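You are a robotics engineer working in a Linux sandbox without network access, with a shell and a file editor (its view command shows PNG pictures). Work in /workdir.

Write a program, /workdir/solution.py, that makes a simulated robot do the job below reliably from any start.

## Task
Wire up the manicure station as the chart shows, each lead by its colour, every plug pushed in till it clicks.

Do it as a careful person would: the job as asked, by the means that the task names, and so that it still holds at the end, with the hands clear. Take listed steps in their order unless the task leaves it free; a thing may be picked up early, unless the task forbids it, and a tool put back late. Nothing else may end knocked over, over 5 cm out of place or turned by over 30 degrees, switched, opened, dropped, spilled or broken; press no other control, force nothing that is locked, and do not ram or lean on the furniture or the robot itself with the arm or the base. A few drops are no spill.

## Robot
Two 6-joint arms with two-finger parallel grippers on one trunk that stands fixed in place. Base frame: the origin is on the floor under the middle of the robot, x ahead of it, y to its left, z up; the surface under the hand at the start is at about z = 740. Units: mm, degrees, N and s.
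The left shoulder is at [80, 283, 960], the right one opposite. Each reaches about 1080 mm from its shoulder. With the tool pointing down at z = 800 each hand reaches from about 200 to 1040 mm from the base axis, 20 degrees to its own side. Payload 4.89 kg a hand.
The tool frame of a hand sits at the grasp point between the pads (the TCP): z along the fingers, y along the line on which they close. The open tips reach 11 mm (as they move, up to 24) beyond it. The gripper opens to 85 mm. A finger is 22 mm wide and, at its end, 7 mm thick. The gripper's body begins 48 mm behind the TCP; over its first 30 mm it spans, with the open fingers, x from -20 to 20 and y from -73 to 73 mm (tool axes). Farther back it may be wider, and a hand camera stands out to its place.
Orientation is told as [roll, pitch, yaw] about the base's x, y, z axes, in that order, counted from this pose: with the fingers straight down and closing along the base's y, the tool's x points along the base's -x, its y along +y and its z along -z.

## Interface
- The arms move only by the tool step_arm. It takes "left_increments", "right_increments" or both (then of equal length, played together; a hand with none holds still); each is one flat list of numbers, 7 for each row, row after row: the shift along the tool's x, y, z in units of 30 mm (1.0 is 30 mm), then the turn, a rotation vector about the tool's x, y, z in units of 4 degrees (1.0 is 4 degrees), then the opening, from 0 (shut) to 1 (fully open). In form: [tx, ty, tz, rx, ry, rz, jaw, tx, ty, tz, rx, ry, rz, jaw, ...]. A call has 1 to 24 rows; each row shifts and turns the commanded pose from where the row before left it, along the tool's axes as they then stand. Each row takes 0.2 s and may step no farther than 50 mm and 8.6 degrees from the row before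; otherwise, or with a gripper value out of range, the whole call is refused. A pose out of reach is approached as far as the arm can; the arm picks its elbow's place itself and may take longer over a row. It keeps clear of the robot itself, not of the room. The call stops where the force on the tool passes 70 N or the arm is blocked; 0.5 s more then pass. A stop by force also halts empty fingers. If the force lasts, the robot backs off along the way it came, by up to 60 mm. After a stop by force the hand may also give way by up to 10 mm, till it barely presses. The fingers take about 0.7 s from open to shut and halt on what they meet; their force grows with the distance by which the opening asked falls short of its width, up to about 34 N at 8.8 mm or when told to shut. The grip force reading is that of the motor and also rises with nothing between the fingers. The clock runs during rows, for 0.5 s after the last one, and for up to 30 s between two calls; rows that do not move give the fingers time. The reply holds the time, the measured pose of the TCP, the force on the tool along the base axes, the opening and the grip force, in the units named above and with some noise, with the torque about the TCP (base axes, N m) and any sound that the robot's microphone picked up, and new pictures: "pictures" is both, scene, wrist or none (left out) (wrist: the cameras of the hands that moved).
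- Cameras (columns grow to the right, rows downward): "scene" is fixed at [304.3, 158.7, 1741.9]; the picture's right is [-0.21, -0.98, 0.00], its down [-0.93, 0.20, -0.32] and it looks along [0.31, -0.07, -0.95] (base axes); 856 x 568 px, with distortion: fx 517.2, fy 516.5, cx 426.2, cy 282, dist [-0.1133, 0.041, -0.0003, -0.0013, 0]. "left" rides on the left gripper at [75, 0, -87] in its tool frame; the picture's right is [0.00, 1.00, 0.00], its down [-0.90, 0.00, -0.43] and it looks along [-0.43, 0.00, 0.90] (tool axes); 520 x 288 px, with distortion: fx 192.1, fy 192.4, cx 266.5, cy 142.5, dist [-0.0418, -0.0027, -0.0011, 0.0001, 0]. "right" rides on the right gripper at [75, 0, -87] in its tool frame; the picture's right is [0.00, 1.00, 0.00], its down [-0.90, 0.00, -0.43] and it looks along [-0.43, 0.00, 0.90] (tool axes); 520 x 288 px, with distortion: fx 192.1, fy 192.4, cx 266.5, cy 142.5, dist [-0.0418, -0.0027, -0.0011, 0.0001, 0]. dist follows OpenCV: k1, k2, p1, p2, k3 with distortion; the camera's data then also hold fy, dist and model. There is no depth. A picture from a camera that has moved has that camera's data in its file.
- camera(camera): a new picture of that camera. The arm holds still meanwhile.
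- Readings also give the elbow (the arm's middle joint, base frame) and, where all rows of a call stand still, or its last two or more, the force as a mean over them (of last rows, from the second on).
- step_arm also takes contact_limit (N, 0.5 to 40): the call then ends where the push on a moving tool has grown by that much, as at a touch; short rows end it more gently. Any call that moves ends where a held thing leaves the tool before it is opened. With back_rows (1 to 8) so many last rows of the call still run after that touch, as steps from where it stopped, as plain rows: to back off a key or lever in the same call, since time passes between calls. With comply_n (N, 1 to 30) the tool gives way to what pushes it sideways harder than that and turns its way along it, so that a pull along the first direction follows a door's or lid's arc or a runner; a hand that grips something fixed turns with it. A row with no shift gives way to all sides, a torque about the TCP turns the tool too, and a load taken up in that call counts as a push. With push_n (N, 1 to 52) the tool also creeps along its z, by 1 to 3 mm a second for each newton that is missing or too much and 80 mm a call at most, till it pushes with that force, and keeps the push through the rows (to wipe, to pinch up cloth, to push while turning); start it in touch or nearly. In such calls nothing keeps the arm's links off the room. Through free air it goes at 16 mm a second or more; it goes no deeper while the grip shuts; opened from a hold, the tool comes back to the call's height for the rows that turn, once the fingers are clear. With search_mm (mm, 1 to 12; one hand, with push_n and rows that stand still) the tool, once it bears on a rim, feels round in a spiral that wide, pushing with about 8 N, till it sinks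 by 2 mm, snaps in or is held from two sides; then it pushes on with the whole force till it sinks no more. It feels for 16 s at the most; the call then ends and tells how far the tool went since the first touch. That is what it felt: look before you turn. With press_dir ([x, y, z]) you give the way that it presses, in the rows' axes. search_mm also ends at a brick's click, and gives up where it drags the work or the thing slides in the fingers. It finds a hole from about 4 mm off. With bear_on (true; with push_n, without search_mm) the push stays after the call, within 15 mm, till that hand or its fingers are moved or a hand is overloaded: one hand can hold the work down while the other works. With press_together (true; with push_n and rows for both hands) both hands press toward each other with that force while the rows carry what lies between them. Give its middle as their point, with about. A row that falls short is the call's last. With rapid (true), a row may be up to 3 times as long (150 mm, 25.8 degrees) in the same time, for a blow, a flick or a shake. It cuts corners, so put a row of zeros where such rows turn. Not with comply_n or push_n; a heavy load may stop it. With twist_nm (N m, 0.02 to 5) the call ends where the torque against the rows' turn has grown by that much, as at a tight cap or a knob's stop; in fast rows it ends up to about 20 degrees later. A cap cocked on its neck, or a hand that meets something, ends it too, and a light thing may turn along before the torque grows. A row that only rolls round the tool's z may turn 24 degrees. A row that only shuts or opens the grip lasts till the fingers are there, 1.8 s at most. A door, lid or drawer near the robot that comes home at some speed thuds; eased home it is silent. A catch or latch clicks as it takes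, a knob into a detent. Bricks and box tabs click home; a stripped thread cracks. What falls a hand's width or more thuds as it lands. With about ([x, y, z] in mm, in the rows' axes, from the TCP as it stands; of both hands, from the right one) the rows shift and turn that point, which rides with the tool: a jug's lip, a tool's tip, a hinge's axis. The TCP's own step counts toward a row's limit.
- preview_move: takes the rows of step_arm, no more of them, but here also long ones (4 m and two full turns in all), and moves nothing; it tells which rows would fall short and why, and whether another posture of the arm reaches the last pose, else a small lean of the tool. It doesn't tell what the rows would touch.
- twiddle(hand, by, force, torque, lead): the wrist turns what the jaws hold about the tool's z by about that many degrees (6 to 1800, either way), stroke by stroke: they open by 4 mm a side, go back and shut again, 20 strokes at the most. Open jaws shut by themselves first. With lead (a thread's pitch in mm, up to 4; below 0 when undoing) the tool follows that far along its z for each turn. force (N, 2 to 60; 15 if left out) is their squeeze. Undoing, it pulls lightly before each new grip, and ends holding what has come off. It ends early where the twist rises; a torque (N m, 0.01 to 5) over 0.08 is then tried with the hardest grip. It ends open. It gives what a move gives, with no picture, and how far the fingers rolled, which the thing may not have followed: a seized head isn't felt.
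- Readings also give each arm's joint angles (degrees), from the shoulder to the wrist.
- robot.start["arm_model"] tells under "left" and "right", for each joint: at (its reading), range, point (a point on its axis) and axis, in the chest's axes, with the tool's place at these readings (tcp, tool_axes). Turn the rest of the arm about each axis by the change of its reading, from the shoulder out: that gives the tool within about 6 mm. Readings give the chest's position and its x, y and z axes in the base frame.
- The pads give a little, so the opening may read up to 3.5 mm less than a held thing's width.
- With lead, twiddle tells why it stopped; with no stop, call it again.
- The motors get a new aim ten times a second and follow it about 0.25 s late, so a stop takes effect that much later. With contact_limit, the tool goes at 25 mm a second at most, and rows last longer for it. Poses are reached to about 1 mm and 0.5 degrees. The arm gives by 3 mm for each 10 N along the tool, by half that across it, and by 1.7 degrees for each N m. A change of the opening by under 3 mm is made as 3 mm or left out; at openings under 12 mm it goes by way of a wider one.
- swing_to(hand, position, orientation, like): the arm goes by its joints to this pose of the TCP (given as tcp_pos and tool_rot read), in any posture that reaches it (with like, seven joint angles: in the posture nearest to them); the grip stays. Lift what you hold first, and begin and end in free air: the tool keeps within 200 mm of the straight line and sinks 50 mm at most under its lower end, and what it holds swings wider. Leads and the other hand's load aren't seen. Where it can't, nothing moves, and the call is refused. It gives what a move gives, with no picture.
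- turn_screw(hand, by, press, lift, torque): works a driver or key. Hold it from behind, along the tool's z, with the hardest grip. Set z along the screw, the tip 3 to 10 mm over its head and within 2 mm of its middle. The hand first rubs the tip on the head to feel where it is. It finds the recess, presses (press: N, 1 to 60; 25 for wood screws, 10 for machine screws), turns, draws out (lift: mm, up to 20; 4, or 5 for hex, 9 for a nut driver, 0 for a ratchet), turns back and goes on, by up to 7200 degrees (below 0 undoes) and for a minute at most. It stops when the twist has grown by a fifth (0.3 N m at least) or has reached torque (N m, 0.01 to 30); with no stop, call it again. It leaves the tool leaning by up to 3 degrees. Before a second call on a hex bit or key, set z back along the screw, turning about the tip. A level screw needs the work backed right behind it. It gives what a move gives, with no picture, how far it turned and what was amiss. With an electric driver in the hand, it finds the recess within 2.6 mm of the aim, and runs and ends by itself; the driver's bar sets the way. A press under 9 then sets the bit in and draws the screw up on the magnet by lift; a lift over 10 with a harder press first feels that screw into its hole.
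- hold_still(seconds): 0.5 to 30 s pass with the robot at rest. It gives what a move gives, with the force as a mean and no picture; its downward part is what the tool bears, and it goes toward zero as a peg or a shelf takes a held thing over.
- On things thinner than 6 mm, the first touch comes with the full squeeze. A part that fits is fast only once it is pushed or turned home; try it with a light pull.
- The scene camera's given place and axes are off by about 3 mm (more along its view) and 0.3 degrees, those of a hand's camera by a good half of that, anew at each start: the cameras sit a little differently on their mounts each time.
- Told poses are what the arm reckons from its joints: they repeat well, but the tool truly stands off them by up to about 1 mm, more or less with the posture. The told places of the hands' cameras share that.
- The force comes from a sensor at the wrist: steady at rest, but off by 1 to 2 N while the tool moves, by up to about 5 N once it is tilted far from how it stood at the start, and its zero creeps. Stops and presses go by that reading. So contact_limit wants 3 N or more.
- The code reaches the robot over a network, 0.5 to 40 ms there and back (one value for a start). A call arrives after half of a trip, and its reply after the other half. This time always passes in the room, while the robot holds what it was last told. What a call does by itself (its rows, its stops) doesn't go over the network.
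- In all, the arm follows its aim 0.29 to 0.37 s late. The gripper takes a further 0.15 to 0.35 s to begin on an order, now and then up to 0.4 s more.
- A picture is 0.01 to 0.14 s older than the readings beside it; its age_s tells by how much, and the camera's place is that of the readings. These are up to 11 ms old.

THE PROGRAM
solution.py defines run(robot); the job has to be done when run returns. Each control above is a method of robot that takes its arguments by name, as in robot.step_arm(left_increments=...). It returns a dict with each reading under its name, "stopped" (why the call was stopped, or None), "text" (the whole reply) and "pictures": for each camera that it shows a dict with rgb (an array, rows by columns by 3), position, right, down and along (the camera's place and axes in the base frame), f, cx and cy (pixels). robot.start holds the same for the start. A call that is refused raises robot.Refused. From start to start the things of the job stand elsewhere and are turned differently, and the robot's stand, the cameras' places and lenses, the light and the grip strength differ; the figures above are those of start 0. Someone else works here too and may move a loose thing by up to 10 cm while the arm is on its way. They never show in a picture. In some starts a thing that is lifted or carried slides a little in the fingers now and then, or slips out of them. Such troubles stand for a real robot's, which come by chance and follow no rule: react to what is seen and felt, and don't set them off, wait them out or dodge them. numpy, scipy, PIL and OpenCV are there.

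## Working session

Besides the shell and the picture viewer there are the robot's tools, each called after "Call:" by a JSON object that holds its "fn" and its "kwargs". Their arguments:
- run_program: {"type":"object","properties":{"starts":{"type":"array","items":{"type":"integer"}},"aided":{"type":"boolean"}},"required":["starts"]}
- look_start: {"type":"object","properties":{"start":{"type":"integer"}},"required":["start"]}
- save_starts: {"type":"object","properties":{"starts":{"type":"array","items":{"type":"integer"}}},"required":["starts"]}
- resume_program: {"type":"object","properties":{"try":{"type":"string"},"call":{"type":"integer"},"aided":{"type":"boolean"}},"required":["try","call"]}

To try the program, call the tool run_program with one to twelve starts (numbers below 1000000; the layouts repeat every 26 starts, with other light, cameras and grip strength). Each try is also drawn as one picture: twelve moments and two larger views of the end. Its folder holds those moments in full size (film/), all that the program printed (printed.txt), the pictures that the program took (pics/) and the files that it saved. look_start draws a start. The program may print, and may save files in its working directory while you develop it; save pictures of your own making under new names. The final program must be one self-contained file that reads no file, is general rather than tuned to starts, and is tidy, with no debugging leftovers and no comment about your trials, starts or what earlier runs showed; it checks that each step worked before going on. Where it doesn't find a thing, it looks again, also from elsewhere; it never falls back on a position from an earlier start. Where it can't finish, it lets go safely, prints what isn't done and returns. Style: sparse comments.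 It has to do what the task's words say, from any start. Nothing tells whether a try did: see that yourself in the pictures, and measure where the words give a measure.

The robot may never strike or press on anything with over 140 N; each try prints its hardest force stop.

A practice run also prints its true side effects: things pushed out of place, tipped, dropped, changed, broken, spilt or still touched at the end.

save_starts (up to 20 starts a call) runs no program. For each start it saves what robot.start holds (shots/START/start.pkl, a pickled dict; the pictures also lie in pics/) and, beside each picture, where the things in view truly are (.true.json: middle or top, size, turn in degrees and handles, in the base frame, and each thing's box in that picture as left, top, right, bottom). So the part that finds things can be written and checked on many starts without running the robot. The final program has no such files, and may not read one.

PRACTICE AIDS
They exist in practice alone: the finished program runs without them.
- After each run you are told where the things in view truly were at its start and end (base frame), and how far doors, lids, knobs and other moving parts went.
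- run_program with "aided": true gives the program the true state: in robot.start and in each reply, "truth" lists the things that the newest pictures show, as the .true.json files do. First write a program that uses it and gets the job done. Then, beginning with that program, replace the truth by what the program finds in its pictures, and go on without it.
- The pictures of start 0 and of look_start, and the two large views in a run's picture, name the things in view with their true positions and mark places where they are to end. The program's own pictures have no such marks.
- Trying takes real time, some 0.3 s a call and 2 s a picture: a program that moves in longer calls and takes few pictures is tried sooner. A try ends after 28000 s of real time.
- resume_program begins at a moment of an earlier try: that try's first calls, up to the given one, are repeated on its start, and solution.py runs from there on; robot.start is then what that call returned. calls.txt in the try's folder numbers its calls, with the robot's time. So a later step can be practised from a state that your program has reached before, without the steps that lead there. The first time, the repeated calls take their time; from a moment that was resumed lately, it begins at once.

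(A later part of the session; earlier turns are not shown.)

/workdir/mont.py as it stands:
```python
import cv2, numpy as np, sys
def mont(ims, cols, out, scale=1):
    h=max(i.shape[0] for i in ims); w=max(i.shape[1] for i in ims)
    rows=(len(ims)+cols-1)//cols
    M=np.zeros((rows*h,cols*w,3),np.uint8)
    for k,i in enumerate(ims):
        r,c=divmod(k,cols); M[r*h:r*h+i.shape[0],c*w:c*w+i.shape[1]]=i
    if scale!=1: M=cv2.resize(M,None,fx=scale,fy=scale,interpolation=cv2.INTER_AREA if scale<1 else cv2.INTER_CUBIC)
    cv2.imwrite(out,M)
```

```bash
cd /workdir && cat src/f_grips.py
```

```text
TILT = 15.0
GRIP_BACK = 4.0
TIP_GAP = 1.2
SHUT_REACH = 24.0
CABLE_LENGTH = 380.0
TABLE_DEPTH = 305.0
BODY_WIDTHS = (10.5, 14.5)
CABLE_WIDTHS = (0.5, 9.0)
HEAP_WIDTHS = (0.5, 28.0)


def tool_for(yaw, tilt=TILT):
    return orientation(0, -tilt, yaw)


def level_tool(yaw, dip):
    """The fingers point ahead, dipping a little, and close from above and below."""
    return orientation(90 - dip, 0, yaw - 90)


def tcp_for(body, yaw):
    """Where the TCP stands while the tips hold a level plug whose body's middle is here."""
    lean = np.radians(TILT)
    beyond = SHUT_REACH - (PLUG_HALF - TIP_GAP - PAD_HALF * np.sin(lean)) / np.cos(lean)
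    return body - GRIP_BACK * heading(yaw) - beyond * tool_for(yaw)[:, 2]


def hand_fits(devices, tcp, tool, opening):
    """Whether fingers, body and camera of a hand in this pose keep clear of the devices."""
    half = opening / 2
    parts = np.vstack([corners((-11, 11), np.outer((-1, 1), (half, half + 8)).ravel(), SHUT_REACH),
                       corners((-12, 12), (-half - 16, 0, half + 16), (12, -12)),
                       corners((-20, 20), (-half - 45, 0, half + 45), (-30, -60)),
                       corners((-45, 0, 45), (-45, 0, 45), (-80, -130, -180, -230)),
                       corners((55, 100), (-25, 0, 25), (-65, -110))])
    for name, pose in devices.items():
        kind = KINDS[name]
        ahead, aside, up = pose.local(tcp + parts @ tool.T).T
        inside = (ahead > -3) & (np.abs(aside) < kind.width / 2 + 3) & (up < kind.height + 3)
        if name == "ring light":
            inside |= (ahead > -5) & (np.abs(aside) < 70) & (up > 110) & (up < 255)
        if name == "polish shaker":
            inside |= (ahead > 20) & (np.abs(aside) < 30) & (up < 88)
        if (inside & (ahead < DEPTH + 3)).any():
            return False
    return True


@dataclass
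class Grip:
    tcp: np.ndarray
    yaw: float
    tilt: float
    opening: float
    widths: tuple

    @property
    def tool(self):
        return tool_for(self.yaw, self.tilt)

    def fits(self, devices):
        return all(hand_fits(devices, self.tcp + UP * height, self.tool, self.opening) for height in (0, 30, 60))


class Clutter:
    """How far the other cables keep from each spot round a plug. Those that hang on a device are "fixed"."""
    SPAN = np.arange(-260, 261, 2.0)

    def __init__(self, view, colour, plug, seated, front, steps):
        self.plug, self.pin, self.front = plug, PINS[colour], front
        self.trace = trace_cable(view, colour, plug, steps)
        own = np.zeros(view.grey.shape, np.uint8)
        cv2.fillConvexPoly(own, cv2.convexHull(view.project(plug.at(BODY * 1.15)).round().astype(np.int32)), 1)
        line = view.project([plug.place] + [pose.place for pose in self.trace]).round().astype(np.int32)
        scale = view.focal[0] / np.linalg.norm(plug.place - view.position)
        cv2.polylines(own, [line], False, 1, max(1, round(7 * scale)))
        own = ndimage.binary_dilation(own, iterations=2)
        plane = lattice(plug.place[0] + self.SPAN, plug.place[1] + self.SPAN, TABLE)[:, :, 0]
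        taken = np.array([view.sample(view.clear, plane) < 0.5] * 2)
        # A cable sags from its socket to the table, so near the devices it may be at any height.
        ceiling = np.interp(front - plane[..., 0], (80, 170), (31, 15))
        for other, image in view.leads.items():
            fixed = other in seated
            parts, _ = ndimage.label((image * view.clear > 0.33) & ~(own & (other == colour)))
            cables = ((np.bincount(parts.ravel()) > 8)[parts] & (parts > 0)).astype(np.float32)
            for height in range(2, 31 if fixed else 7, 2):
                taken[:1 + fixed] |= (view.sample(cables, plane + UP * height) > 0.4) & (height < ceiling)
        self.distances = [(2 * ndimage.distance_transform_edt(~cells)).astype(np.float32) for cells in taken]

    def room(self, points, fixed=False):
        cells = (np.asarray(points)[..., :2] - self.plug.place[:2] - self.SPAN[0]) / 2
        return read_pixels(self.distances[fixed], cells[..., ::-1])

    def lifts_clear(self):
        """Whether the plug can be lifted without taking another cable up with it."""
        along = self.plug.at(corners(np.arange(-45, BODY_HALF + self.pin + 2, 2), 0, 0))
        return self.room(along, fixed=True).min() > 5 and self.room(along[14:]).min() > 2

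    def body_grip(self, devices):
        for opening in (30, 21):
            grip = Grip(tcp_for(self.plug.place, self.plug.yaw), self.plug.yaw, TILT, opening, BODY_WIDTHS)
            under = self.plug.at(corners(np.arange(-17, 11, 2), np.linspace(-1, 1, 21) * (opening / 2 + 7), 0))
            if self.room(under).min() > 1.5 and self.room(under, fixed=True).min() > 3 and grip.fits(devices):
                return grip
        return None

    def cable_grips(self, devices):
        """Each with the cable's pose there, its length up to the middle of the plug, and a cost."""
        for i, pose in enumerate(self.trace[1:], 1):
            yaw = pose.yaw if abs(pose.yaw) < 95 else wrap(pose.yaw + 180)
            # A loop that juts out over the table's edge droops.
            tips = TABLE + np.interp(self.front - pose.place[0] - TABLE_DEPTH, (0, 1, 30, 70), (0.6, -4, -6, -15))
            grip = Grip(np.array([*pose.place[:2], tips + SHUT_REACH]), yaw, 0, 15, CABLE_WIDTHS)
            under = pose.at(corners(np.arange(-12, 13, 3), np.arange(-15, 16, 3), 0))
            margin = self.room(under, fixed=True).min()
            if pose.score > 0.3 and margin > 3 and grip.fits(devices):
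                yield grip, pose, BODY_HALF + 16 + 6 * i, 3 * max(10 - margin, 0) + 70 * (self.room(under).min() < 1.5)

    def landing_cost(self, body, axis):
        """How awkward it would be to take the plug if its body lay here and pointed along this axis."""
        def lack(room, offsets, fixed=False):
            return np.maximum(room - np.min([self.room(body + offset * axis, fixed) for offset in offsets], 0), 0)

        turned = np.degrees(np.arccos(np.clip(axis[:, 0], -1, 1)))
        before = self.front - body[:, 0]
        moved = np.linalg.norm((body - self.plug.place)[:, :2], axis=1)
        return (5 * lack(34, (-14, -2, 10)) + 3 * lack(14, (BODY_HALF + self.pin,))
                + 4 * lack(16, (-30, -42, -54), fixed=True)
                + 0.3 * turned + 2 * np.maximum(turned - 70, 0) + 3 * np.maximum(25 - moved, 0)
                + 4 * np.maximum(40 + self.pin + 0.6 * turned - before, 0) + 4 * np.maximum(before - 255, 0))


def plan_draw(clutter, body_grip, devices, anchor, shunned):
    """Where to take a lead and where to let it go, so that its plug slides to a bare place."""
    ways = np.array([heading(yaw) for yaw in range(0, 360, 12)])
    flat = np.array([1, 1, 0])
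    holds = list(clutter.cable_grips(devices)) + [(body_grip, clutter.plug, 0, 0)] * (body_grip is not None)
    plans = []
    for grip, pose, length, effort in holds:
        effort += 0.25 * length + 2 * max(length - 185, 0)
        effort += 60 * sum(np.linalg.norm(place - grip.tcp) < 15 for place in shunned)
        body, axis = clutter.plug.place * flat, np.tile(heading(pose.yaw), (len(ways), 1))
        free, snagged = np.ones(len(ways), bool), np.zeros(len(ways), bool)
        berth = min(20, clutter.room(pose.place[None], fixed=True)[0] - 1)
        for pull in range(6, 200, 6):
            hand = pose.place * flat + pull * ways
            distance = np.linalg.norm(body - hand, axis=1, keepdims=True) + 1e-6
            if length:
                axis = (body - hand) / distance
            body = hand + axis * np.minimum(distance, 0.97 * length)
            free &= (clutter.room(hand, fixed=True) > berth) & (distance[:, 0] > 0.7 * length)
            free &= (hand[:, 0] > clutter.front - TABLE_DEPTH + 35) & (hand[:, 0] < clutter.front - 45)
            if anchor is not None:
                free &= np.linalg.norm((hand - anchor) * flat, axis=1) < CABLE_LENGTH + 20 - length
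            snagged |= (clutter.room(body - BODY_HALF * axis, fixed=True) < 3) & (body[:, 0] < clutter.front - 110)
            costs = effort + 0.15 * pull + 50 * snagged + clutter.landing_cost(body, axis)
            turns = wrap(np.degrees(np.arctan2(axis[:, 1], axis[:, 0])) - pose.yaw)
            plans += [(costs[k], grip, pull * ways[k], turns[k]) for k in np.flatnonzero(free)]
    for _, grip, shift, turn in sorted(plans, key=lambda plan: plan[0]):
        yaw = grip.yaw if grip is body_grip else np.clip(grip.yaw + turn, -95, 95)
        release = replace(grip, tcp=grip.tcp + shift, yaw=yaw)
        if release.fits(devices):
            return grip, release
    return None


def heap_grips(views, colour, plane):
    """Grips, each with a cost, wherever the pictures agree that a lead lies on the table; its plugs may be hidden."""
    seen = np.array([view.sample(view.clear, plane) > 0.9 for view in views])
    shown = {other: np.array([view.sample(view.leads[other] * view.clear, plane) > 0.4 for view in views])
             for other in LEAD_TINTS}
    own = (ndimage.maximum_filter(shown[colour], (1, 3, 3)) | ~seen).all(0) & (shown[colour].sum(0) > 1)
    foreign = np.any([cells for other, cells in shown.items() if other != colour], (0, 1))
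    cables = foreign | shown[colour].any(0)
    spots = plane[own][::3]
    if not len(spots):
        return

    def touched(cells, yaw, aheads, asides):
        points = spots[:, None] + corners(aheads, asides, 0) @ frame(yaw) - plane[0, 0]
        return read_pixels(cells.astype(np.float32), points[..., 1::-1] / 2).max(1) > 0.5

    along = np.arange(-12, 13, 2)
    for yaw in range(-90, 91, 15):
        through = touched(own, yaw, -9, (-2, 0, 2)) & touched(own, yaw, 9, (-2, 0, 2))
        for half in (10, 17, 24):
            free = through & ~touched(foreign, yaw, along, np.arange(-half, half + 1, 2))
            trodden = touched(cables, yaw, along, np.outer((-1, 1), half + np.arange(-2, 11, 2)).ravel())
            for spot, cost in zip(spots[free], half + 120 * trodden[free]):
                yield Grip(np.array([*spot[:2], TABLE + SHUT_REACH + 0.6]), yaw, 0, 2 * half, HEAP_WIDTHS), cost


def hanging_grip(grips, plugs, devices):
    """Of these grips, one about half a lead's length from the nearest plug."""
    choices = []
    for grip, cost in grips:
        distance = min((np.linalg.norm((plug.place - grip.tcp)[:2]) for plug in plugs), default=0)
        if distance > 100:
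            choices.append((cost + abs(distance - 170), grip))
    return next((grip for _, grip in sorted(choices, key=lambda choice: choice[0]) if grip.fits(devices)), None)


def plan_tug(grips, bare, edge, devices, anchor):
    """Take a lead far from a bare place and let it go just beyond, but push no part of it to the table's edge."""
    nearest = min((grip.tcp[0] for grip, _ in grips), default=0)
    plans = []
    for grip, cost in grips:
        way = (bare - grip.tcp) * [1, 1, 0]
        way *= 1 + 50 / (np.linalg.norm(way) + 1e-6)
        way[0] = max(way[0], edge + 40 - nearest)
        release = replace(grip, tcp=grip.tcp + way)
        if anchor is None or np.linalg.norm(release.tcp - anchor) < np.linalg.norm(grip.tcp - anchor) + 60:
            plans.append((cost - min(np.linalg.norm(way), 230), grip, release))
    return next(((grip, release) for _, grip, release in sorted(plans, key=lambda plan: plan[0])
                 if grip.fits(devices) and release.fits(devices)), None)


def lies_neatly(plugs):
    """Whether both plugs of a loose lead lie apart and point toward the devices."""
    return (len(plugs) == 2 and np.linalg.norm(plugs[0].place - plugs[1].place) > 30
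            and all(abs(plug.yaw) < 70 for plug in plugs))
```

```bash
cd /workdir && cat src/a_geom.py src/b_devices.py src/c_faces.py; cat held.py
```

```text
"""Wire up the manicure station: five leads, ten plugs, each pushed in till it clicks."""
from collections import Counter, namedtuple
from contextlib import contextmanager
from dataclasses import dataclass, replace
from functools import cached_property

import cv2
import numpy as np
from scipy import ndimage, optimize
from scipy.spatial.transform import Rotation

TABLE = 740.0
UP = np.array([0.0, 0.0, 1.0])
FINGERS_DOWN = np.diag([-1.0, 1.0, -1.0])
FULL_OPENING = 85.0
PAD_HALF = 11.0

# log(red/green) and log(blue/green) of each lead, against the table's colour
LEAD_TINTS = {"purple": (0.42, 0.87), "yellow": (0.15, -1.2), "green": (-0.79, -0.36),
              "red": (1.14, 0.17), "blue": (-0.48, 0.72)}


def heading(yaw):
    return np.array([np.cos(np.radians(yaw)), np.sin(np.radians(yaw)), 0.0])


def frame(yaw):
    """Rows: ahead, left and up for something that points along yaw."""
    return np.array([heading(yaw), heading(yaw + 90), UP])


def orientation(roll, pitch, yaw):
    return Rotation.from_euler("xyz", [roll, pitch, yaw], degrees=True).as_matrix() @ FINGERS_DOWN


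def wrap(angle):
    return (angle + 180) % 360 - 180


def lattice(xs, ys, zs):
    return np.stack(np.meshgrid(xs, ys, zs, indexing="ij"), -1).astype(float)


def corners(xs, ys, zs):
    return lattice(xs, ys, zs).reshape(-1, 3)


def tip_reach(opening):
    """How far the finger tips stand beyond the TCP."""
    return np.sqrt(57.0 ** 2 - (opening / 2 - 5) ** 2) - 32.6


@dataclass
class Pose:
    """A place and a heading, with how well they matched the pictures."""
    place: np.ndarray
    yaw: float
    score: float = 0.0

    def at(self, points):
        return self.place + np.asarray(points) @ frame(self.yaw)

    def local(self, points):
        return (np.asarray(points) - self.place) @ frame(self.yaw).T


class View:
    """A picture together with the camera that took it."""

    def __init__(self, picture, tcp=None, tool=None, opening=FULL_OPENING, shift=(0, 0, 0)):
        self.rgb = np.asarray(picture["rgb"], np.float32)
        self.axes = np.array([picture[k] for k in ("right", "down", "along")], float)
        self.position = np.asarray(picture["position"], float) + np.asarray(shift) @ self.axes
        self.focal = np.array([picture["f"], picture.get("fy", picture["f"])])
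        self.centre = np.array([picture["cx"], picture["cy"]]) - 0.5
        self.dist = np.asarray(picture.get("dist", np.zeros(5)), float)
        self.tcp, self.tool, self.opening = tcp, tool, opening
        self.grey = self.rgb.mean(2)
        self.clear = self._clear_of_gripper()
        colour = (cv2.GaussianBlur(self.rgb, (0, 0), 0.65) + 2) / self._table_colour()
        self.tint = np.log(colour[..., [0, 2]] / colour[..., [1]]).astype(np.float32)
        self.light = colour.mean(2).astype(np.float32)

    @cached_property
    def leads(self):
        """For each colour, how far each pixel's tint goes from the table's toward it: about 1 on that lead."""
        images = {}
        for colour, (red, blue) in LEAD_TINTS.items():
            size = red ** 2 + blue ** 2
            along, across = self.tint @ [red, blue] / size, np.abs(self.tint @ [-blue, red]) / size
            astray = np.maximum(across - 0.1 - 0.15 * along, 0)
            images[colour] = np.clip(along - 2.5 * astray, 0, 1).astype(np.float32)
        return images

    def other_leads(self, colour):
        return np.max([image for other, image in self.leads.items() if other != colour], 0)

    @cached_property
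    def any_lead(self):
        return self.other_leads(None)

    @cached_property
    def uncovered(self):
        leads = ndimage.binary_opening(self.any_lead > 0.5)
        return self.clear * ~ndimage.binary_dilation(leads, iterations=2)

    def project(self, points):
        q = (np.asarray(points) - self.position) @ self.axes.T
        depth = np.maximum(q[..., 2], 1.0)
        x, y = np.clip(q[..., 0] / depth, -1.9, 1.9), np.clip(q[..., 1] / depth, -1.2, 1.2)
        k1, k2, p1, p2, k3 = self.dist
        r = x * x + y * y
        radial = 1 + r * (k1 + r * (k2 + r * k3))
        u = x * radial + 2 * p1 * x * y + p2 * (r + 2 * x * x)
        v = y * radial + p1 * (r + 2 * y * y) + 2 * p2 * x * y
        return np.stack([u, v], -1) * self.focal + self.centre

    def from_tool(self, points):
        return self.tcp + np.asarray(points) @ self.tool.T

    def sample(self, image, points):
        return read_pixels(image, self.project(points))

    def _clear_of_gripper(self):
        clear = np.ones(self.grey.shape, np.uint8)
        if self.tcp is not None:
            half, tip = self.opening / 2, tip_reach(self.opening)
            for side in (-1, 1):
                pad = np.vstack([corners((-11, 11), (half, half + 7), (tip, tip - 38)),
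                                 corners((-11, 11), (half + 15,), (tip - 10, tip - 38))])
                link = np.vstack([corners((-14, 14), (half + 5, half + 30), (tip - 38,)),
                                  corners((-14, 16), (7 + half * 0.2, 56 + half * 0.3), (-66,))])
                palm = corners((-17, 18), (0, 28), (-58, -70))
                for part in (pad, link, palm):
                    outline = self.project(self.from_tool(part * [1, side, 1]))
                    cv2.fillConvexPoly(clear, cv2.convexHull(outline.round().astype(np.int32)), 0)
            clear = cv2.erode(clear, np.ones((3, 3), np.uint8))
        return clear.astype(np.float32)

    def _table_colour(self):
        """The commonest light, slightly warm colour: the table top."""
        pixels = cv2.blur(self.rgb, (5, 5))[::3, ::3][self.clear[::3, ::3] > 0] + 1
        pixels = pixels[pixels.mean(1) > 0.55 * np.percentile(pixels.mean(1), 90)]
        tint = np.log(pixels[:, [0, 2]] / pixels[:, [1]])
        counts, *edges = np.histogram2d(*tint.T, bins=(40, 50), range=((-0.2, 0.3), (-0.55, 0.05)))
        peak = np.unravel_index(ndimage.gaussian_filter(counts, 1.5).argmax(), counts.shape)
        near = np.linalg.norm(tint - [e[i] + 0.006 for e, i in zip(edges, peak)], axis=1) < 0.05
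        return np.median(pixels[near] if near.any() else pixels, 0)


def read_pixels(image, pixels):
    flat = np.asarray(pixels, np.float32).reshape(-1, 2)
    grid = np.zeros((-(-len(flat) // 512) * 512, 2), np.float32)
    grid[:len(flat)] = flat
    values = cv2.remap(image, grid.reshape(-1, 512, 2), None, cv2.INTER_LINEAR)
    return values.reshape(len(grid), -1)[:len(flat)].reshape(pixels.shape[:-1] + image.shape[2:])


def finger_edges(view):
    """Points on the outline of the open pads, in the tool frame, with their edge's direction."""
    half = view.opening / 2
    edges = (((-11, half, -18), (-11, half, 6), 10),
             ((-5, half - 0.3, 10.5), (6, half - 0.3, 10.5), 7),
             ((11, half + 0.8, 9.3), (11, half + 3, 9.3), 5))
    for side in (-1, 1):
        for start, end, count in edges:
            start, end = np.array(start) * [1, side, 1], np.array(end) * [1, side, 1]
            for share in np.linspace(0, 1, count):
                yield start + share * (end - start), end - start


def camera_shift(views):
    """Where a hand camera truly sits, in its own axes, from the outline of the open fingers."""
    steps = np.arange(-9, 9.1, 0.25)
    rows = []
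    for view in views:
        for point, direction in finger_edges(view):
            place = view.from_tool(point)
            pixel = view.project(place)
            tangent = view.project(view.from_tool(point + 0.01 * direction)) - pixel
            normal = np.array([tangent[1], -tangent[0]]) / np.linalg.norm(tangent)
            inside = view.project(view.from_tool([0, np.sign(point[1]) * (view.opening / 2 + 3), -10]))
            normal *= np.sign(normal @ (pixel - inside))
            slope = ndimage.gaussian_filter1d(read_pixels(view.grey, pixel + np.outer(steps, normal)), 3, order=1)
            peak = np.argmax(slope)
            if 4 <= peak < len(steps) - 4 and slope[peak] > 0.02 * np.percentile(view.grey[::8, ::8], 70):
                top = np.maximum(slope[peak - 4:peak + 5] - 0.6 * slope[peak], 0)
                moves = [normal @ (view.project(place - axis) - pixel) for axis in view.axes]
                rows.append(moves + [top @ steps[peak - 4:peak + 5] / top.sum()])
    if len(rows) < 20:
        return np.zeros(3)
    rows = np.array(rows)
    fit = optimize.least_squares(lambda s: np.append(rows[:, :3] @ s - rows[:, 3], s / 5), np.zeros(3),
                                 loss="soft_l1", f_scale=0.25)
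    return fit.x
SOCKET_Z = TABLE + 30
LABEL_HEIGHT = 45.0
DEPTH = 110.0

# tint: log(red/green) and log(blue/green) against the table; light: range of brightness against the table
Kind = namedtuple("Kind", "width height depth tint light sockets")
KINDS = {
    "curing lamp": Kind(140, 76, 110, (-0.02, 0.10), (0.55, 3.0), ((-47.5, "POWER"),)),
    "ring light": Kind(70, 55, 110, (-0.02, 0.09), (0.0, 0.42), ((0, "POWER"),)),
    "power hub": Kind(165, 55, 110, (-0.02, 0.18), (0.24, 0.8),
                      ((60, "LAMP"), (20, "LIGHT"), (-20, "SHAKER"), (-60, "DRILL"))),
    "polish shaker": Kind(74, 56, 110, (-0.4, 0.05), (0.4, 3.0), ((0, "POWER"),)),
    "drill unit": Kind(118, 60, 110, (0.19, 0.11), (0.5, 3.0), ((28, "POWER"), (-28, "PEDAL"))),
    "foot pedal": Kind(70, 55, 50, (-0.02, 0.09), (0.0, 0.5), ((0, "SIGNAL"),)),
}


def likeness(view, kind):
    tint, light = (cv2.medianBlur(image, 5) for image in (view.tint, view.light))
    spread = (0.07 + 0.15 * abs(kind.tint[0]), 0.065)
    hue = np.exp(-0.5 * (((tint - kind.tint) / spread) ** 2).sum(2))
    low, high = kind.light
    within = np.clip((light - low) / 0.1 + 0.5, 0, 1) * np.clip((high - light) / 0.1 + 0.5, 0, 1)
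    return (hue * within).astype(np.float32)


def plan_map(views, images, points):
    """The images' values at these points, the nearer views counting more."""
    total, weight = 0, 1e-3
    for view, image in zip(views, images):
        seen = view.sample(view.clear, points) * (300 / np.linalg.norm(points - view.position, axis=-1)) ** 4
        total, weight = total + seen * view.sample(image, points), weight + seen
    return (total / weight).astype(np.float32)


def device_candidates(views, kind, cell=3.0):
    """Places where something of this colour and size stands; a pose is the foot of its front's middle."""
    xs, ys = np.arange(600, 1200, cell), np.arange(-620, 660, cell)
    plane = lattice(xs, ys, TABLE)[:, :, 0]
    matches = [likeness(view, kind) for view in views]
    foot, top = (plan_map(views, matches, plane + UP * height) for height in (0, kind.height))
    offsets = np.arange(-50, 51) * cell
    yaws = np.arange(-21, 22, 3)
    scores = []
    for yaw in yaws:
        local = lattice(offsets, offsets, 0)[:, :, 0] @ frame(yaw).T
        ahead, aside = local[..., 0], np.abs(local[..., 1]) - kind.width / 2

        def mean_over(image, start, end, beside=False):
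            part = (ahead >= start) & (ahead < end) & ((aside >= 0) & (aside < 12) if beside else aside < 0)
            return cv2.filter2D(image, -1, (part / part.sum()).astype(np.float32), borderType=cv2.BORDER_CONSTANT)

        scores.append(mean_over(top, 0, kind.depth) - 0.7 * mean_over(top, 0, kind.depth, True)
                      - 0.3 * mean_over(top, DEPTH, DEPTH + 15)
                      + 0.5 * (mean_over(foot, 0, 25) - mean_over(foot, -20, 0)))
    best, turn = np.max(scores, 0), np.argmax(scores, 0)
    peaks = np.argwhere((best == ndimage.maximum_filter(best, 25)) & (best > 0.15))
    found = [Pose(np.array([xs[i], ys[j], TABLE]), float(yaws[turn[i, j]]), float(best[i, j])) for i, j in peaks]
    return sorted(found, key=lambda pose: -pose.score)[:12]


def find_devices(views):
    """The best choice of candidates that keeps the devices in their order, from left to right."""
    rows = [((), 0.0)]
    for name, kind in KINDS.items():
        candidates = device_candidates(views, kind)
        longer = list(rows)
        for chosen, score in rows:
            for pose in candidates:
                if not chosen or adjoin(KINDS[chosen[-1][0]], chosen[-1][1], kind, pose):
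                    longer.append((chosen + ((name, pose),), score + pose.score))
        rows = sorted(longer, key=lambda row: -row[1])[:80]
    return dict(rows[0][0])


def adjoin(left_kind, left, right_kind, right):
    """Whether two devices can be neighbours: side by side, or one partly behind the other."""
    ahead, aside = abs(left.place[0] - right.place[0]), left.place[1] - right.place[1]
    gap = aside - (left_kind.width + right_kind.width) / 2
    return ahead < 180 and gap < 160 and (gap > -12 or (aside > -30 and ahead > DEPTH - 10))
PRINT_PROUD = 1.8
WINDOW_ASIDE = np.arange(18.0, -18.5, -1)
WINDOW_UP = np.arange(51.0, 19.5, -1)


def socket_pattern(label, dark, empty):
    """A label, and its socket if that is empty, as they show on a dark or a light front."""
    fine = 4
    canvas = np.zeros((len(WINDOW_UP) * fine, len(WINDOW_ASIDE) * fine), np.float32)
    text = np.zeros((80, 400), np.uint8)
    cv2.putText(text, label, (10, 60), cv2.FONT_HERSHEY_SIMPLEX, 1.8, 1, 7)
    text = text[ndimage.find_objects(text)[0]].astype(np.float32)
    width, height = 122, 2 * round(min(7.5, 34 / len(label)) * fine / 2)
    top, left = int((WINDOW_UP[0] + 0.5 - LABEL_HEIGHT) * fine) - height // 2, (canvas.shape[1] - width) // 2
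    canvas[top:top + height, left:left + width] = cv2.resize(text, (width, height), interpolation=cv2.INTER_AREA)
    canvas *= 1.0 if dark else -0.5
    rows, columns = np.indices(canvas.shape) / fine + 0.5 / fine - 0.5
    radius = np.hypot(rows - (WINDOW_UP[0] + TABLE - SOCKET_Z), columns - WINDOW_ASIDE[0])
    if empty:
        canvas[radius < 4.0] = 0.6 if dark else 0.0
        canvas[radius < 3.2] = -0.5 if dark else -1.2
    pattern = cv2.resize(canvas, None, fx=1 / fine, fy=1 / fine, interpolation=cv2.INTER_AREA)
    return cv2.GaussianBlur(pattern, (0, 0), 0.8)


def peak_offset(values, index):
    if not 0 < index < len(values) - 1:
        return 0.0
    before, top, after = values[index - 1:index + 2]
    return float(np.clip(0.5 * (before - after) / min(before - 2 * top + after, -1e-9), -0.5, 0.5))


def match_front(views, kind, filled, guess, ahead, aside):
    """Slide a front's labels and sockets over the pictures, up to so far ahead and aside."""
    aheads, asides = np.arange(-ahead, ahead + 0.5), np.arange(aside, -aside - 0.5, -1)
    strip_aside = np.arange(aside + WINDOW_ASIDE[0], -aside - WINDOW_ASIDE[0] - 0.5, -1)
    grid = lattice(aheads, strip_aside, WINDOW_UP).swapaxes(1, 2)
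    both, in_picture, in_pattern = np.zeros((3, len(aheads), len(asides)))
    whole = 0
    for view in views:
        usable = view.uncovered
        shade = np.log(view.grey + 3)
        shade -= cv2.GaussianBlur(shade * usable, (0, 0), 8) / (cv2.GaussianBlur(usable, (0, 0), 8) + 1e-3)
        for offset, label in kind.sockets:
            pattern = socket_pattern(label, kind.light[1] < 1, label not in filled)
            points = guess.at(grid + [-PRINT_PROUD, offset, 0])
            seen, image = view.sample(usable, points), view.sample(shade, points)

            def total(strips, kernel=np.ones_like(pattern)):
                return np.array([cv2.matchTemplate(strip, kernel, cv2.TM_CCORR)[0] for strip in strips])

            count, image_sum, pattern_sum = total(seen) + 1e-3, total(seen * image), total(seen, pattern)
            both += total(seen * image, pattern) - image_sum * pattern_sum / count
            in_picture += total(seen * image ** 2) - image_sum ** 2 / count
            in_pattern += total(seen, pattern ** 2) - pattern_sum ** 2 / count
            whole = max(whole, pattern.var() * pattern.size)
    scores = both / np.sqrt(np.maximum(in_picture, 0.5) * np.maximum(in_pattern, 0.5 * whole))
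    i, j = np.unravel_index(scores.argmax(), scores.shape)
    shift = [aheads[i] + peak_offset(scores[:, j], i), asides[j] - peak_offset(scores[i], j), 0]
    return Pose(guess.at(shift), guess.yaw, float(scores[i, j]))


def turn_front(views, kind, pose, span):
    """Turn a front about its sockets till its lower edge shows sharpest."""
    pivot = np.array([0, np.mean([offset for offset, _ in kind.sockets]), 0])
    strip = lattice(0, np.arange(-kind.width / 2 + 5, kind.width / 2 - 4), np.arange(-7, 8, 0.5))[0].swapaxes(0, 1)
    yaws = pose.yaw + np.arange(-span, span + 0.5)
    poses = [Pose(pose.at(pivot) - pivot @ frame(yaw), yaw, pose.score) for yaw in yaws]
    sharpness = np.zeros(len(yaws))
    for view in views:
        usable, shade = view.uncovered, np.log(view.rgb + 3)
        for i, turned in enumerate(poses):
            points = turned.at(strip)
            seen = view.sample(usable, points).min(0)
            steps = np.einsum("rck,c->rk", np.diff(view.sample(shade, points), axis=0), seen) / len(seen)
            sharpness[i] += (steps ** 2).sum()
    i = sharpness.argmax()
    yaw = yaws[i] + peak_offset(sharpness, i)
    return Pose(pose.at(pivot) - pivot @ frame(yaw), float(yaw), pose.score)


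def fit_front(views, kind, filled, guess, reach=16, span=14):
    pose = match_front(views, kind, filled, guess, reach, reach)
    for turn in (span, 3):
        pose = match_front(views, kind, filled, turn_front(views, kind, pose, turn), 4, 4)
    return pose
# fit of the held plug at the look before each insertion
from dev import *
def heldfit(v,colour,yaw=0):
    meant=Pose(v.tcp-tcp_for(UP*0,yaw),yaw); shape=Silhouette(v,colour,meant,10,held=True)
    def misfit(g):
        return np.append(shape.misfit(lambda part: meant.at(pitched(part,g[2])+[g[0],g[3],g[1]])),g*[0.25,0.5,0.12,0.5])
    r=minimise(misfit,np.zeros(4)); return r.x,1-2*r.cost/shape.area
if __name__=='__main__':
  for d in sorted(glob.glob('runs/'+sys.argv[1])):
    L=open(d+'/log.txt').read().split('\n'); job=None
    for i,l in enumerate(L):
        if '] job' in l: job=l.split('> ')[1]; first=True
        if '] push [' in l and job and first:
            first=False; n=int(l[1:].split()[0])
            f=max((f for f in glob.glob(d+'/v*.pkl') if int(re.search(r'/v(\d+)',f)[1])<n),key=lambda f:int(re.search(r'/v(\d+)',f)[1]))
            x,m=heldfit(vload(f),job.split()[0]); P=[]
            for k in L[i:]:
                if '] push [' not in k and 'heard' not in k: break
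                P.append(k)
            ok='snap' in ''.join(P)
            if len(sys.argv)<3 or sys.argv[2] in job: print(d[5:],n,job,'ahead,up,pitch,aside',x,f'{m:.2f}','ok' if ok else 'MISS',P[0].split('push')[-1])
```

```bash
cd /workdir && ls runs | tr '\n' ' '; echo; cat dev.py; echo; time python held.py '030*' 2>&1 | tail -120
```

```text
002_start1 004_start0 005_start0 006_start0 007_start1 007_start10 007_start11 007_start12 007_start2 007_start3 007_start4 007_start5 007_start6 007_start7 007_start8 007_start9 008_start0 008_start5 009_start0 009_start5 010_start0 010_start13 010_start14 010_start15 010_start3 010_start5 011_start0 011_start1 011_start10 011_start11 011_start12 011_start2 011_start4 011_start5 011_start6 011_start7 011_start8 011_start9 012_start0 012_start10 012_start11 012_start16 012_start17 012_start19 012_start20 012_start21 012_start22 012_start25 012_start5 012_start7 013_start0 013_start10 013_start19 013_start22 013_start25 013_start5 014_start1 015_start54 015_start55 015_start56 015_start63 015_start64 015_start66 015_start68 015_start70 015_start71 015_start73 015_start75 015_start76 016_start78 016_start81 016_start83 016_start85 016_start86 016_start87 016_start88 016_start91 016_start93 016_start95 016_start98 016_start99 017_start1 018_start1 018_start114 018_start27 018_start53 019_start27 020_start27 020_start53 021_start105 021_start27 021_start53 021_start79 022_start120 022_start121 022_start122 022_start123 022_start124 022_start125 022_start126 022_start127 022_start128 022_start129 022_start130 022_start131 023_start132 023_start133 023_start134 023_start135 023_start136 023_start137 023_start138 023_start139 023_start140 023_start141 023_start142 023_start143 024_start137 024_start141 025_start144 025_start145 025_start146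 025_start147 025_start148 025_start149 025_start150 025_start151 025_start152 025_start153 025_start154 025_start157 026_start155 026_start156 026_start158 026_start159 026_start160 026_start161 026_start162 026_start163 026_start164 026_start165 026_start166 026_start167 027_start168 027_start169 028_start169 029_start163 030_start13 030_start17 030_start2 030_start20 030_start24 030_start6 030_start7 030_start8 
import sys,glob,json,pickle,re,os
import numpy as np, cv2
from mont import mont
def build(): return '\n\n'.join(open(f).read() for f in sorted(glob.glob('/workdir/src/[a-y]_*.py')))
exec(compile(build(),'built','exec'))
from camt import load
def run007(s,cal=True):
    d=f'/workdir/runs/007_start{s}'; fs=[f for f in sorted(glob.glob(d+'/pics/*.png')) if not os.path.basename(f).startswith('000')]
    ls=[l for l in open(d+'/printed.txt') if l.startswith(' t ')]; out={'left':[],'right':[]}
    for f,l in zip(fs,ls):
        p=np.array(re.search(r' p \[(.*?)\]',l)[1].split(),float); r=eval(re.search(r'rot (\[.*?\])',l)[1]); w=float(re.search(r' w (\S+)',l)[1])
        out['left' if 'left' in f else 'right'].append((load(f),p,orientation(*r),w))
    V={}
    for h in out:
        sh=camera_shift([View(*a) for a in out[h][:3]]) if cal else np.zeros(3)
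        V[h]=[View(*a,sh) for a in out[h]]
    return V
S007=[1,2,4,5,6,7,8,9,10,11,12]
def bgr(a): return np.clip(a,0,255).astype(np.uint8)[:,:,::-1].copy()
def truth(s):
    T={}
    for k in (s%26,s%26+26):
        for c in ['scene','left','right']:
            f=f'/workdir/shots/{k}/pics/000_{c}.true.json'
            if os.path.exists(f):
                for t in json.load(open(f))['things']: T[(t['name'],tuple(t['centre']))]=t
    return [t for t in T.values() if 'lead' not in t['name']]
def vload(f):
    return View(*pickle.load(open(f,'rb')))
def vshow(fs,cols=3,scale=1,out='/workdir/v/a.png',crop=None):
    ims=[]
    for f in fs:
        i=bgr(pickle.load(open(f,'rb'))[0]['rgb'])[::-1,::-1].copy()
        if crop: i=i[crop[0]:crop[1],crop[2]:crop[3]].copy()
        cv2.putText(i,re.sub(r'.*runs/|start|.pkl','',f),(3,i.shape[0]-6),0,.4,(255,255,255)); ims.append(i)
    mont(ims,cols,out,scale)
np.set_printoptions(precision=1, suppress=True)
Pose.__repr__ = lambda p: f"<{p.place[0]:.1f},{p.place[1]:.1f} {p.yaw:.1f} s{p.score:.2f}>"
def tplugs(d,n):
    out=[]
    for t in pickle.load(open(f'{d}/t{n:03d}.pkl','rb')):
        if 'plug' in t['name']:
            c=t['name'].split()[0]; p=Pose(np.array(t['centre'],float),wrap(t['yaw']+90),t['tilt'])
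            if c=='blue': p.place=p.at([-10,0,0])
            out.append((c,p))
    return out
def closes(pattern):
    for d in sorted(glob.glob(pattern)):
        for l in open(d+'/log.txt'):
            m=re.match(r'\[(\d+) t\d+\] close (\w+)',l)
            if m:
                f=glob.glob(f'{d}/v{int(m[1]):03d}_*.pkl')
                if f and os.path.exists(f'{d}/t{int(m[1]):03d}.pkl'): yield d,int(m[1]),m[2],f[0]
def overviews(pattern):
    for d in sorted(glob.glob(pattern)):
        for f in sorted(glob.glob(d+'/v*_left.pkl')):
            n=int(re.search(r'v(\d+)_',f)[1]); g=f.replace('left','right')
            if n>3 and os.path.exists(g) and os.path.exists(f'{d}/t{n:03d}.pkl'): yield d,n,[f,g]

030_start13 265 blue foot pedal SIGNAL ahead,up,pitch,aside [-0.1  0.4 -2.8 -0.1] 0.96 ok  [-25.5   0.4  -0.7] [-0.2 -0.5 -0.2] 
030_start13 290 blue drill unit PEDAL ahead,up,pitch,aside [ 2.9 -2.  -4.9  0.4] 0.92 ok  [-25.7   0.1   0. ] [-0.3 -0.1  0.2] 
030_start13 316 green power hub SHAKER ahead,up,pitch,aside [ 5.  -3.3  3.1  0. ] 0.94 ok  [-8.3  0.4 -0.1] [-8.9 -0.6  2.2] 
030_start13 342 green polish shaker POWER ahead,up,pitch,aside [ 3.6 -1.4  3.3  0.2] 0.93 ok  [-8.5  0.1 -0.7] [-9.3 -0.3 -0.7] 
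030_start13 434 red drill unit POWER ahead,up,pitch,aside [ 4.1 -2.6  1.3  0.4] 0.94 ok  [-7.9 -0.1  0.3] [-8.4 -0.9  4.2] 
030_start13 460 red power hub DRILL ahead,up,pitch,aside [ 2.9 -1.2  1.1  0.2] 0.94 ok  [-8.6 -0.2  0. ] [-8.9 -2.3  2. ] 
030_start13 484 yellow power hub LIGHT ahead,up,pitch,aside [ 3.4 -2.6  0.4  0.3] 0.98 ok  [-8.4  0.   0.2] [-6.9  2.   2.8] 
030_start13 508 yellow ring light POWER ahead,up,pitch,aside [ 4.3 -3.5  1.4 -0.1] 0.96 ok  [-7.3 -0.1  0.1] [-5.5  0.9  1.4] 
030_start13 533 purple power hub LAMP ahead,up,pitch,aside [ 3.7 -2.8 -0.6 -0. ] 0.98 ok  [-7.9 -0.   0.4] [-6.9  2.1  2.9] 
030_start13 559 purple curing lamp POWER ahead,up,pitch,aside [ 3.5 -3.4 -2.7 -0.2] 0.96 ok  [-7.3  0.5 -0.2] [-6.7  0.8  1.9] 
030_start17 228 blue drill unit PEDAL ahead,up,pitch,aside [ 4.6 -3.   1.1  0.4] 0.93 ok  [-26.4   0.1  -1.4] [-0.4 -0.2 -3.6] 
030_start17 257 blue foot pedal SIGNAL ahead,up,pitch,aside [ 0.  -1.3  8.9  0.4] 0.98 MISS  [-27.    0.3   0.4] [-4.7 -0.3  1.3] 
030_start17 311 blue foot pedal SIGNAL ahead,up,pitch,aside [1.9 0.4 9.2 0.2] 0.95 MISS  [-30.   -0.5   0.2] [-12.2  -0.3   2.1] 
030_start17 368 blue foot pedal SIGNAL ahead,up,pitch,aside [-0.1  0.5  8.8  0.2] 0.96 MISS  [-27.1  -0.2   0.2] [-6.2  0.1  1. ] 
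030_start17 422 blue foot pedal SIGNAL ahead,up,pitch,aside [0.5 0.4 9.2 0.2] 0.96 MISS  [-28.4  -0.3   0.3] [-10.7  -0.5   2. ] 
030_start17 479 blue foot pedal SIGNAL ahead,up,pitch,aside [ 1.8 -0.8  9.7  0.3] 0.97 MISS  [-28.6   0.1   0.1] [-9.5 -0.4  1.5] 
030_start17 532 blue foot pedal SIGNAL ahead,up,pitch,aside [ 1.9 -0.7  9.6  0.2] 0.98 MISS  [-27.9   0.1   0.5] [-6.7 -0.7  1.7] 
030_start17 586 blue foot pedal SIGNAL ahead,up,pitch,aside [ 3.6 -1.4  7.7  0.3] 0.94 MISS  [-29.1  -0.6   0.2] [-11.3  -1.4   2.3] 
030_start17 646 blue foot pedal SIGNAL ahead,up,pitch,aside [ 2.  -0.3 12.   0.2] 0.98 MISS  [-28.7  -0.3   0.4] [-8.2 -0.2  1.7] 
030_start17 703 blue foot pedal SIGNAL ahead,up,pitch,aside [ 3.7 -1.4  7.2  0.2] 0.94 MISS  [-29.8  -0.2  -0.1] [-12.3  -1.3   1.8] 
030_start17 813 blue foot pedal SIGNAL ahead,up,pitch,aside [-0.5  0.6 11.3  0.2] 0.96 MISS  [-26.8   0.5  -0.1] [-2.6  0.6  0.4] 
030_start17 866 green power hub SHAKER ahead,up,pitch,aside [ 2.2 -2.3 -1.4  0.3] 0.98 ok  [-7.5 -0.   0.1] [-6.8  1.9  0.6] 
030_start17 891 green polish shaker POWER ahead,up,pitch,aside [ 5.2 -3.1  4.   0.2] 0.92 ok  [-8.2  0.8  0.3] [-9.8 -0.2  1.1] 
030_start17 987 red drill unit POWER ahead,up,pitch,aside [ 2.1 -1.8 -0.4  0.3] 0.94 ok  [-6.9  0.5  0.1] [-7.9 -1.1  1.1] 
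030_start17 1014 red power hub DRILL ahead,up,pitch,aside [ 2.8 -2.2 -0.1  0.3] 0.98 ok  [-8.3  0.2  0.5] [-7.5 -0.9  1.1] 
030_start17 1078 yellow power hub LIGHT ahead,up,pitch,aside [ 3.3 -2.4 -0.9  0.3] 0.98 ok  [-8.7 -0.1  0.3] [-8.9  0.3  1.2] 
030_start17 1101 yellow ring light POWER ahead,up,pitch,aside [ 3.4 -3.   0.   0.4] 0.97 ok  [-7.7 -0.2  0.5] [-7.5  1.   3.6] 
030_start17 1125 purple power hub LAMP ahead,up,pitch,aside [ 3.5 -2.5  0.7  0.7] 0.98 ok  [-8.2  0.4  0.3] [-8.3  1.3  2.9] 
030_start17 1151 purple curing lamp POWER ahead,up,pitch,aside [ 4.2 -3.4 -2.7  0.7] 0.95 ok  [-8.9 -0.3  0.3] [-10.1   0.9   1.9] 
030_start2 227 blue foot pedal SIGNAL ahead,up,pitch,aside [ 2.1 -2.5 -2.2 -0.1] 0.97 ok  [-25.4   0.4  -0.1] [-0.1 -0.5  0. ] 
030_start2 256 blue drill unit PEDAL ahead,up,pitch,aside [ 0.4 -1.9 -6.9 -0.3] 0.94 ok  [-25.8   0.2  -0.4] [-0.1 -0.7  0.5] 
030_start2 283 green power hub SHAKER ahead,up,pitch,aside [ 3.  -3.5 -0.9  0.1] 0.97 ok  [-7.9  0.8  0.5] [-7.5  1.9  1.9] 
030_start2 310 green polish shaker POWER ahead,up,pitch,aside [ 1.6 -1.3  1.8 -0.2] 0.96 ok  [-7.9  0.2  0.1] [-6.9 -0.6  1.1] 
030_start2 335 red drill unit POWER ahead,up,pitch,aside [ 0.7 -0.6 -2.4 -0.4] 0.96 ok  [-7.1  0.2  0.4] [-3.6  1.   1.2] 
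030_start2 359 red power hub DRILL ahead,up,pitch,aside [ 1.3 -2.6  1.6  0.2] 0.98 ok  [-8.7  0.3 -0.1] [-8.3  3.9  2.2] 
030_start2 386 yellow power hub LIGHT ahead,up,pitch,aside [ 2.1 -3.4 -1.3  0.1] 0.97 ok  [-8.9 -0.2  0.2] [-8.2  0.7  2.3] 
030_start2 411 yellow ring light POWER ahead,up,pitch,aside [ 3.5 -3.2  2.1 -0.2] 0.97 ok  [-8.7 -0.   0.1] [-7.9  1.1  1.7] 
030_start2 436 purple power hub LAMP ahead,up,pitch,aside [ 2.7 -2.2  0.6  0.1] 0.97 ok  [-8.5  0.1  0.3] [-9.6 -0.   1.7] 
030_start2 460 purple curing lamp POWER ahead,up,pitch,aside [ 2.7 -3.3 -1.8  0.1] 0.95 ok  [-7.2 -0.7 -0.1] [-6.7 -0.6  1.2] 
030_start20 297 blue drill unit PEDAL ahead,up,pitch,aside [ 3.8 -4.1 -3.7  0.4] 0.96 ok  [-26.    0.    0.2] [-0.7  0.4 -0.2] 
030_start20 330 blue foot pedal SIGNAL ahead,up,pitch,aside [ 4.7 -2.5 -0.9  0. ] 0.97 ok  [-26.4   0.1  -0.2] [ 0.2  0.4 -0.4] 
030_start20 358 green power hub SHAKER ahead,up,pitch,aside [ 4.4 -4.   2.   0.6] 0.96 ok  [-8.2 -0.1  0.1] [-8.   0.8  1.4] 
030_start20 381 green polish shaker POWER ahead,up,pitch,aside [ 4.8 -3.7  2.2 -0. ] 0.95 ok  [-7.7 -0.6  0. ] [-5.5 -0.5  1.3] 
030_start20 410 red drill unit POWER ahead,up,pitch,aside [ 3.1 -2.6  0.1  0.1] 0.97 ok  [-8.4  0.2  0.3] [-7.2 -0.   1.7] 
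030_start20 435 red power hub DRILL ahead,up,pitch,aside [ 3.  -3.   1.9  0.5] 0.98 ok  [-8.   0.4  0. ] [-9.1  1.6  1.6] 
030_start20 460 yellow power hub LIGHT ahead,up,pitch,aside [ 3.1 -2.1 -0.   0.5] 0.97 ok  [-7.7  0.2  0.4] [-7.9  1.7  3.8] 
030_start20 484 yellow ring light POWER ahead,up,pitch,aside [ 4.2 -3.5  1.2  0.3] 0.96 ok  [-7.3 -0.8  0.4] [-7.8  1.   3.6] 
030_start20 509 purple power hub LAMP ahead,up,pitch,aside [ 3.3 -2.9  1.   0.5] 0.97 ok  [-7.8  0.2 -0.2] [-7.6  1.2  2. ] 
030_start20 535 purple curing lamp POWER ahead,up,pitch,aside [ 5.1 -3.9  0.  -0.1] 0.94 ok  [-7.9  0.4  0. ] [-7.9  1.4  2.1] 
030_start24 277 blue foot pedal SIGNAL ahead,up,pitch,aside [ 3.4 -2.3 -1.1  0.6] 0.97 ok  [-25.3   0.1   0.1] [ 0.2  1.9 -1.1] 
030_start24 303 blue drill unit PEDAL ahead,up,pitch,aside [ 5.3 -3.7 -2.5 -0. ] 0.94 ok  [-26.5  -0.2  -0.4] [-1.3  1.4 -0.1] 
030_start24 533 green polish shaker POWER ahead,up,pitch,aside [ 4.2 -2.5  3.3  0.2] 0.95 ok  [-7.9  1.   0.1] [-4.8 -0.2  1.3] 
030_start24 557 green power hub SHAKER ahead,up,pitch,aside [ 4.4 -3.5 -0.4 -0. ] 0.96 ok  [-8.1  0.1  0.1] [-7.   2.9  2.4] 
030_start24 584 red drill unit POWER ahead,up,pitch,aside [  4.6  -2.9 -10.    0.7] 0.84 MISS  [-6.6  0.6 -0.5] [-3.6  0.5 -0.4] 
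030_start24 873 red drill unit POWER ahead,up,pitch,aside [  3.    1.1 -24.5   0.6] 0.68 MISS  [-7.   0.   0.4] [-3.9  0.8  0.2] 
030_start24 939 yellow power hub LIGHT ahead,up,pitch,aside [ 2.4 -2.7  0.1 -0. ] 0.98 ok  [-8.5  0.3  0.3] [-8.9  1.4  2.2] 
030_start24 964 yellow ring light POWER ahead,up,pitch,aside [ 4.2 -2.5  4.   0.1] 0.96 ok  [-7.3  0.4 -0.3] [-6.1  0.2  1.3] 
030_start24 990 purple power hub LAMP ahead,up,pitch,aside [ 3.7 -2.1  2.4  0.4] 0.97 ok  [-8.   0.1  0.2] [-8.1  3.   2.7] 
030_start24 1016 purple curing lamp POWER ahead,up,pitch,aside [ 3.5 -3.3 -0.4  0.4] 0.96 ok  [-7.1  0.3 -0.4] [-4.4  1.1  1. ] 
030_start24 1124 red drill unit POWER ahead,up,pitch,aside [ 1.9 -1.8 -1.2  0.1] 0.98 ok  [-8.  -0.1  0.3] [-7.6  0.5  1.5] 
030_start24 1150 red power hub DRILL ahead,up,pitch,aside [ 2.   0.3 -5.2  0.3] 0.97 ok  [-7.6  0.4  1. ] [-6.2 -1.4  1.9] 
030_start6 194 blue drill unit PEDAL ahead,up,pitch,aside [ 4.1 -3.4 -3.9  0.1] 0.92 ok  [-26.2   0.4   0.1] [ 0.  -0.1  0.3] 
030_start6 222 blue foot pedal SIGNAL ahead,up,pitch,aside [ 3.  -1.8 -3.4  0.2] 0.94 ok  [-25.8  -0.3   0.1] [ 0.1 -0.2 -0.4] 
030_start6 277 green power hub SHAKER ahead,up,pitch,aside [ 4.2 -3.3  0.4  0.2] 0.97 ok  [-8.  -0.1  0.3] [-8.3 -0.8  1.5] 
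030_start6 299 green polish shaker POWER ahead,up,pitch,aside [ 5.  -2.6  5.4  0.1] 0.94 ok  [-8.   0.   0.1] [-6.5  0.2  1.5] 
030_start6 324 red drill unit POWER ahead,up,pitch,aside [ 2.2 -1.3 -0.8  0.3] 0.97 ok  [-7.3  0.1 -0.1] [-7.2 -2.5  1.4] 
030_start6 349 red power hub DRILL ahead,up,pitch,aside [ 0.4 -1.8 -2.1  0.1] 0.99 ok  [-6.9  0.1  0.2] [-4.1 -0.8  3.2] 
030_start6 373 yellow power hub LIGHT ahead,up,pitch,aside [ 2.6 -1.7 -0.5  0.5] 0.98 ok  [-7.5 -0.1 -0.9] [-6.2  1.9  0.4] 
030_start6 398 yellow ring light POWER ahead,up,pitch,aside [ 4.1 -3.4  2.9  0.6] 0.97 ok  [-7.6 -0.5  0.1] [-6.1  1.1  2.3] 
030_start6 422 purple power hub LAMP ahead,up,pitch,aside [ 2.  -1.9 -0.5  0.2] 0.98 ok  [-7.6 -0.1  0.4] [-7.6  0.6  1.7] 
030_start6 450 purple curing lamp POWER ahead,up,pitch,aside [ 4.1 -3.8 -1.6  0.1] 0.94 ok  [-7.7  0.1  0.2] [-6.3 -1.2  1.5] 
030_start8 258 blue foot pedal SIGNAL ahead,up,pitch,aside [ 0.5 -1.1 -1.6  0.4] 0.99 ok  [-25.4  -0.2  -0.9] [-1.3  0.2 -2.7] 
030_start8 286 blue drill unit PEDAL ahead,up,pitch,aside [ 3.2 -2.8 -3.   0.3] 0.96 ok  [-26.1  -0.4  -0.3] [-0.3  0.4  0.1] 
030_start8 317 green power hub SHAKER ahead,up,pitch,aside [ 3.7 -3.3  1.7  0.1] 0.97 ok  [-7.3 -0.2  0.1] [-5.6 -0.8  1.3] 
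030_start8 341 green polish shaker POWER ahead,up,pitch,aside [ 4.7 -3.6  2.8  0.5] 0.96 ok  [-7.8 -0.2  0.2] [-6.9 -0.6  1.7] 
030_start8 368 red drill unit POWER ahead,up,pitch,aside [ 2.  -2.8 -0.5  0.2] 0.97 ok  [-7.5  0.1  0.1] [-8.3 -0.4  1.7] 
030_start8 394 red power hub DRILL ahead,up,pitch,aside [ 3.4 -1.9  1.4 -0.1] 0.97 ok  [-8.2  0.1  0.1] [-6.3  1.7 -0.8] 
030_start8 418 yellow power hub LIGHT ahead,up,pitch,aside [ 2.5 -2.2  0.1  0.2] 0.98 ok  [-9.1 -0.2  0.1] [-8.1  0.9  1.4] 
030_start8 444 yellow ring light POWER ahead,up,pitch,aside [ 3.7 -2.7  1.4  0.5] 0.97 ok  [-8.4 -0.3  0.3] [-9.   1.2  2.4] 
030_start8 469 purple power hub LAMP ahead,up,pitch,aside [ 3.6 -2.4  1.5 -0. ] 0.98 ok  [-8.4 -0.2  0.2] [-9.9  1.2  1.7] 
030_start8 496 purple curing lamp POWER ahead,up,pitch,aside [ 3.1 -3.4 -2.   0. ] 0.94 ok  [-7.7 -0.1  0. ] [-7.5  0.6  2.6] 
real	0m8.179s
user	0m7.492s
sys	0m0.812s
```

```bash
cd /workdir && (time python held.py '0[12][0-9]_*' > /tmp/held_all.txt 2>/tmp/held_err.txt); tail -3 /tmp/held_err.txt; wc -l /tmp/held_all.txt; for p in '015*' '016*' '018*' '021*' '024*' '028*' '029*'; do python held.py "$p" ; done > /tmp/held_all.txt 2>/tmp/held_err.txt; wc -l /tmp/held_all.txt; grep MISS /tmp/held_all.txt | cut -c1-150
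```

```text
    L=open(d+'/log.txt').read().split('\n'); job=None
      ~~~~^^^^^^^^^^^^^^
FileNotFoundError: [Errno 2] No such file or directory: 'runs/014_start1/log.txt'
348 /tmp/held_all.txt
358 /tmp/held_all.txt
015_start76 282 red power hub DRILL ahead,up,pitch,aside [ 2.4 -1.4 -4.4  0.3] 0.97 MISS  [-8.2 -0.1  0.6] [-6.9  2.6  2.1] 
018_start53 594 purple power hub LAMP ahead,up,pitch,aside [ 2.5 -0.8 -7.5  0.2] 0.98 MISS  [-8.1 -0.5  1.2] [-4.5  0.5  3.2] 
029_start163 103 green polish shaker POWER ahead,up,pitch,aside [ 5.7 -1.9 -5.1 -0.2] 0.93 MISS  [-6.2  0.1  0.8] [-3.3  0.2  1.3] 
real	0m29.109s
user	0m26.734s
sys	0m2.368s
```

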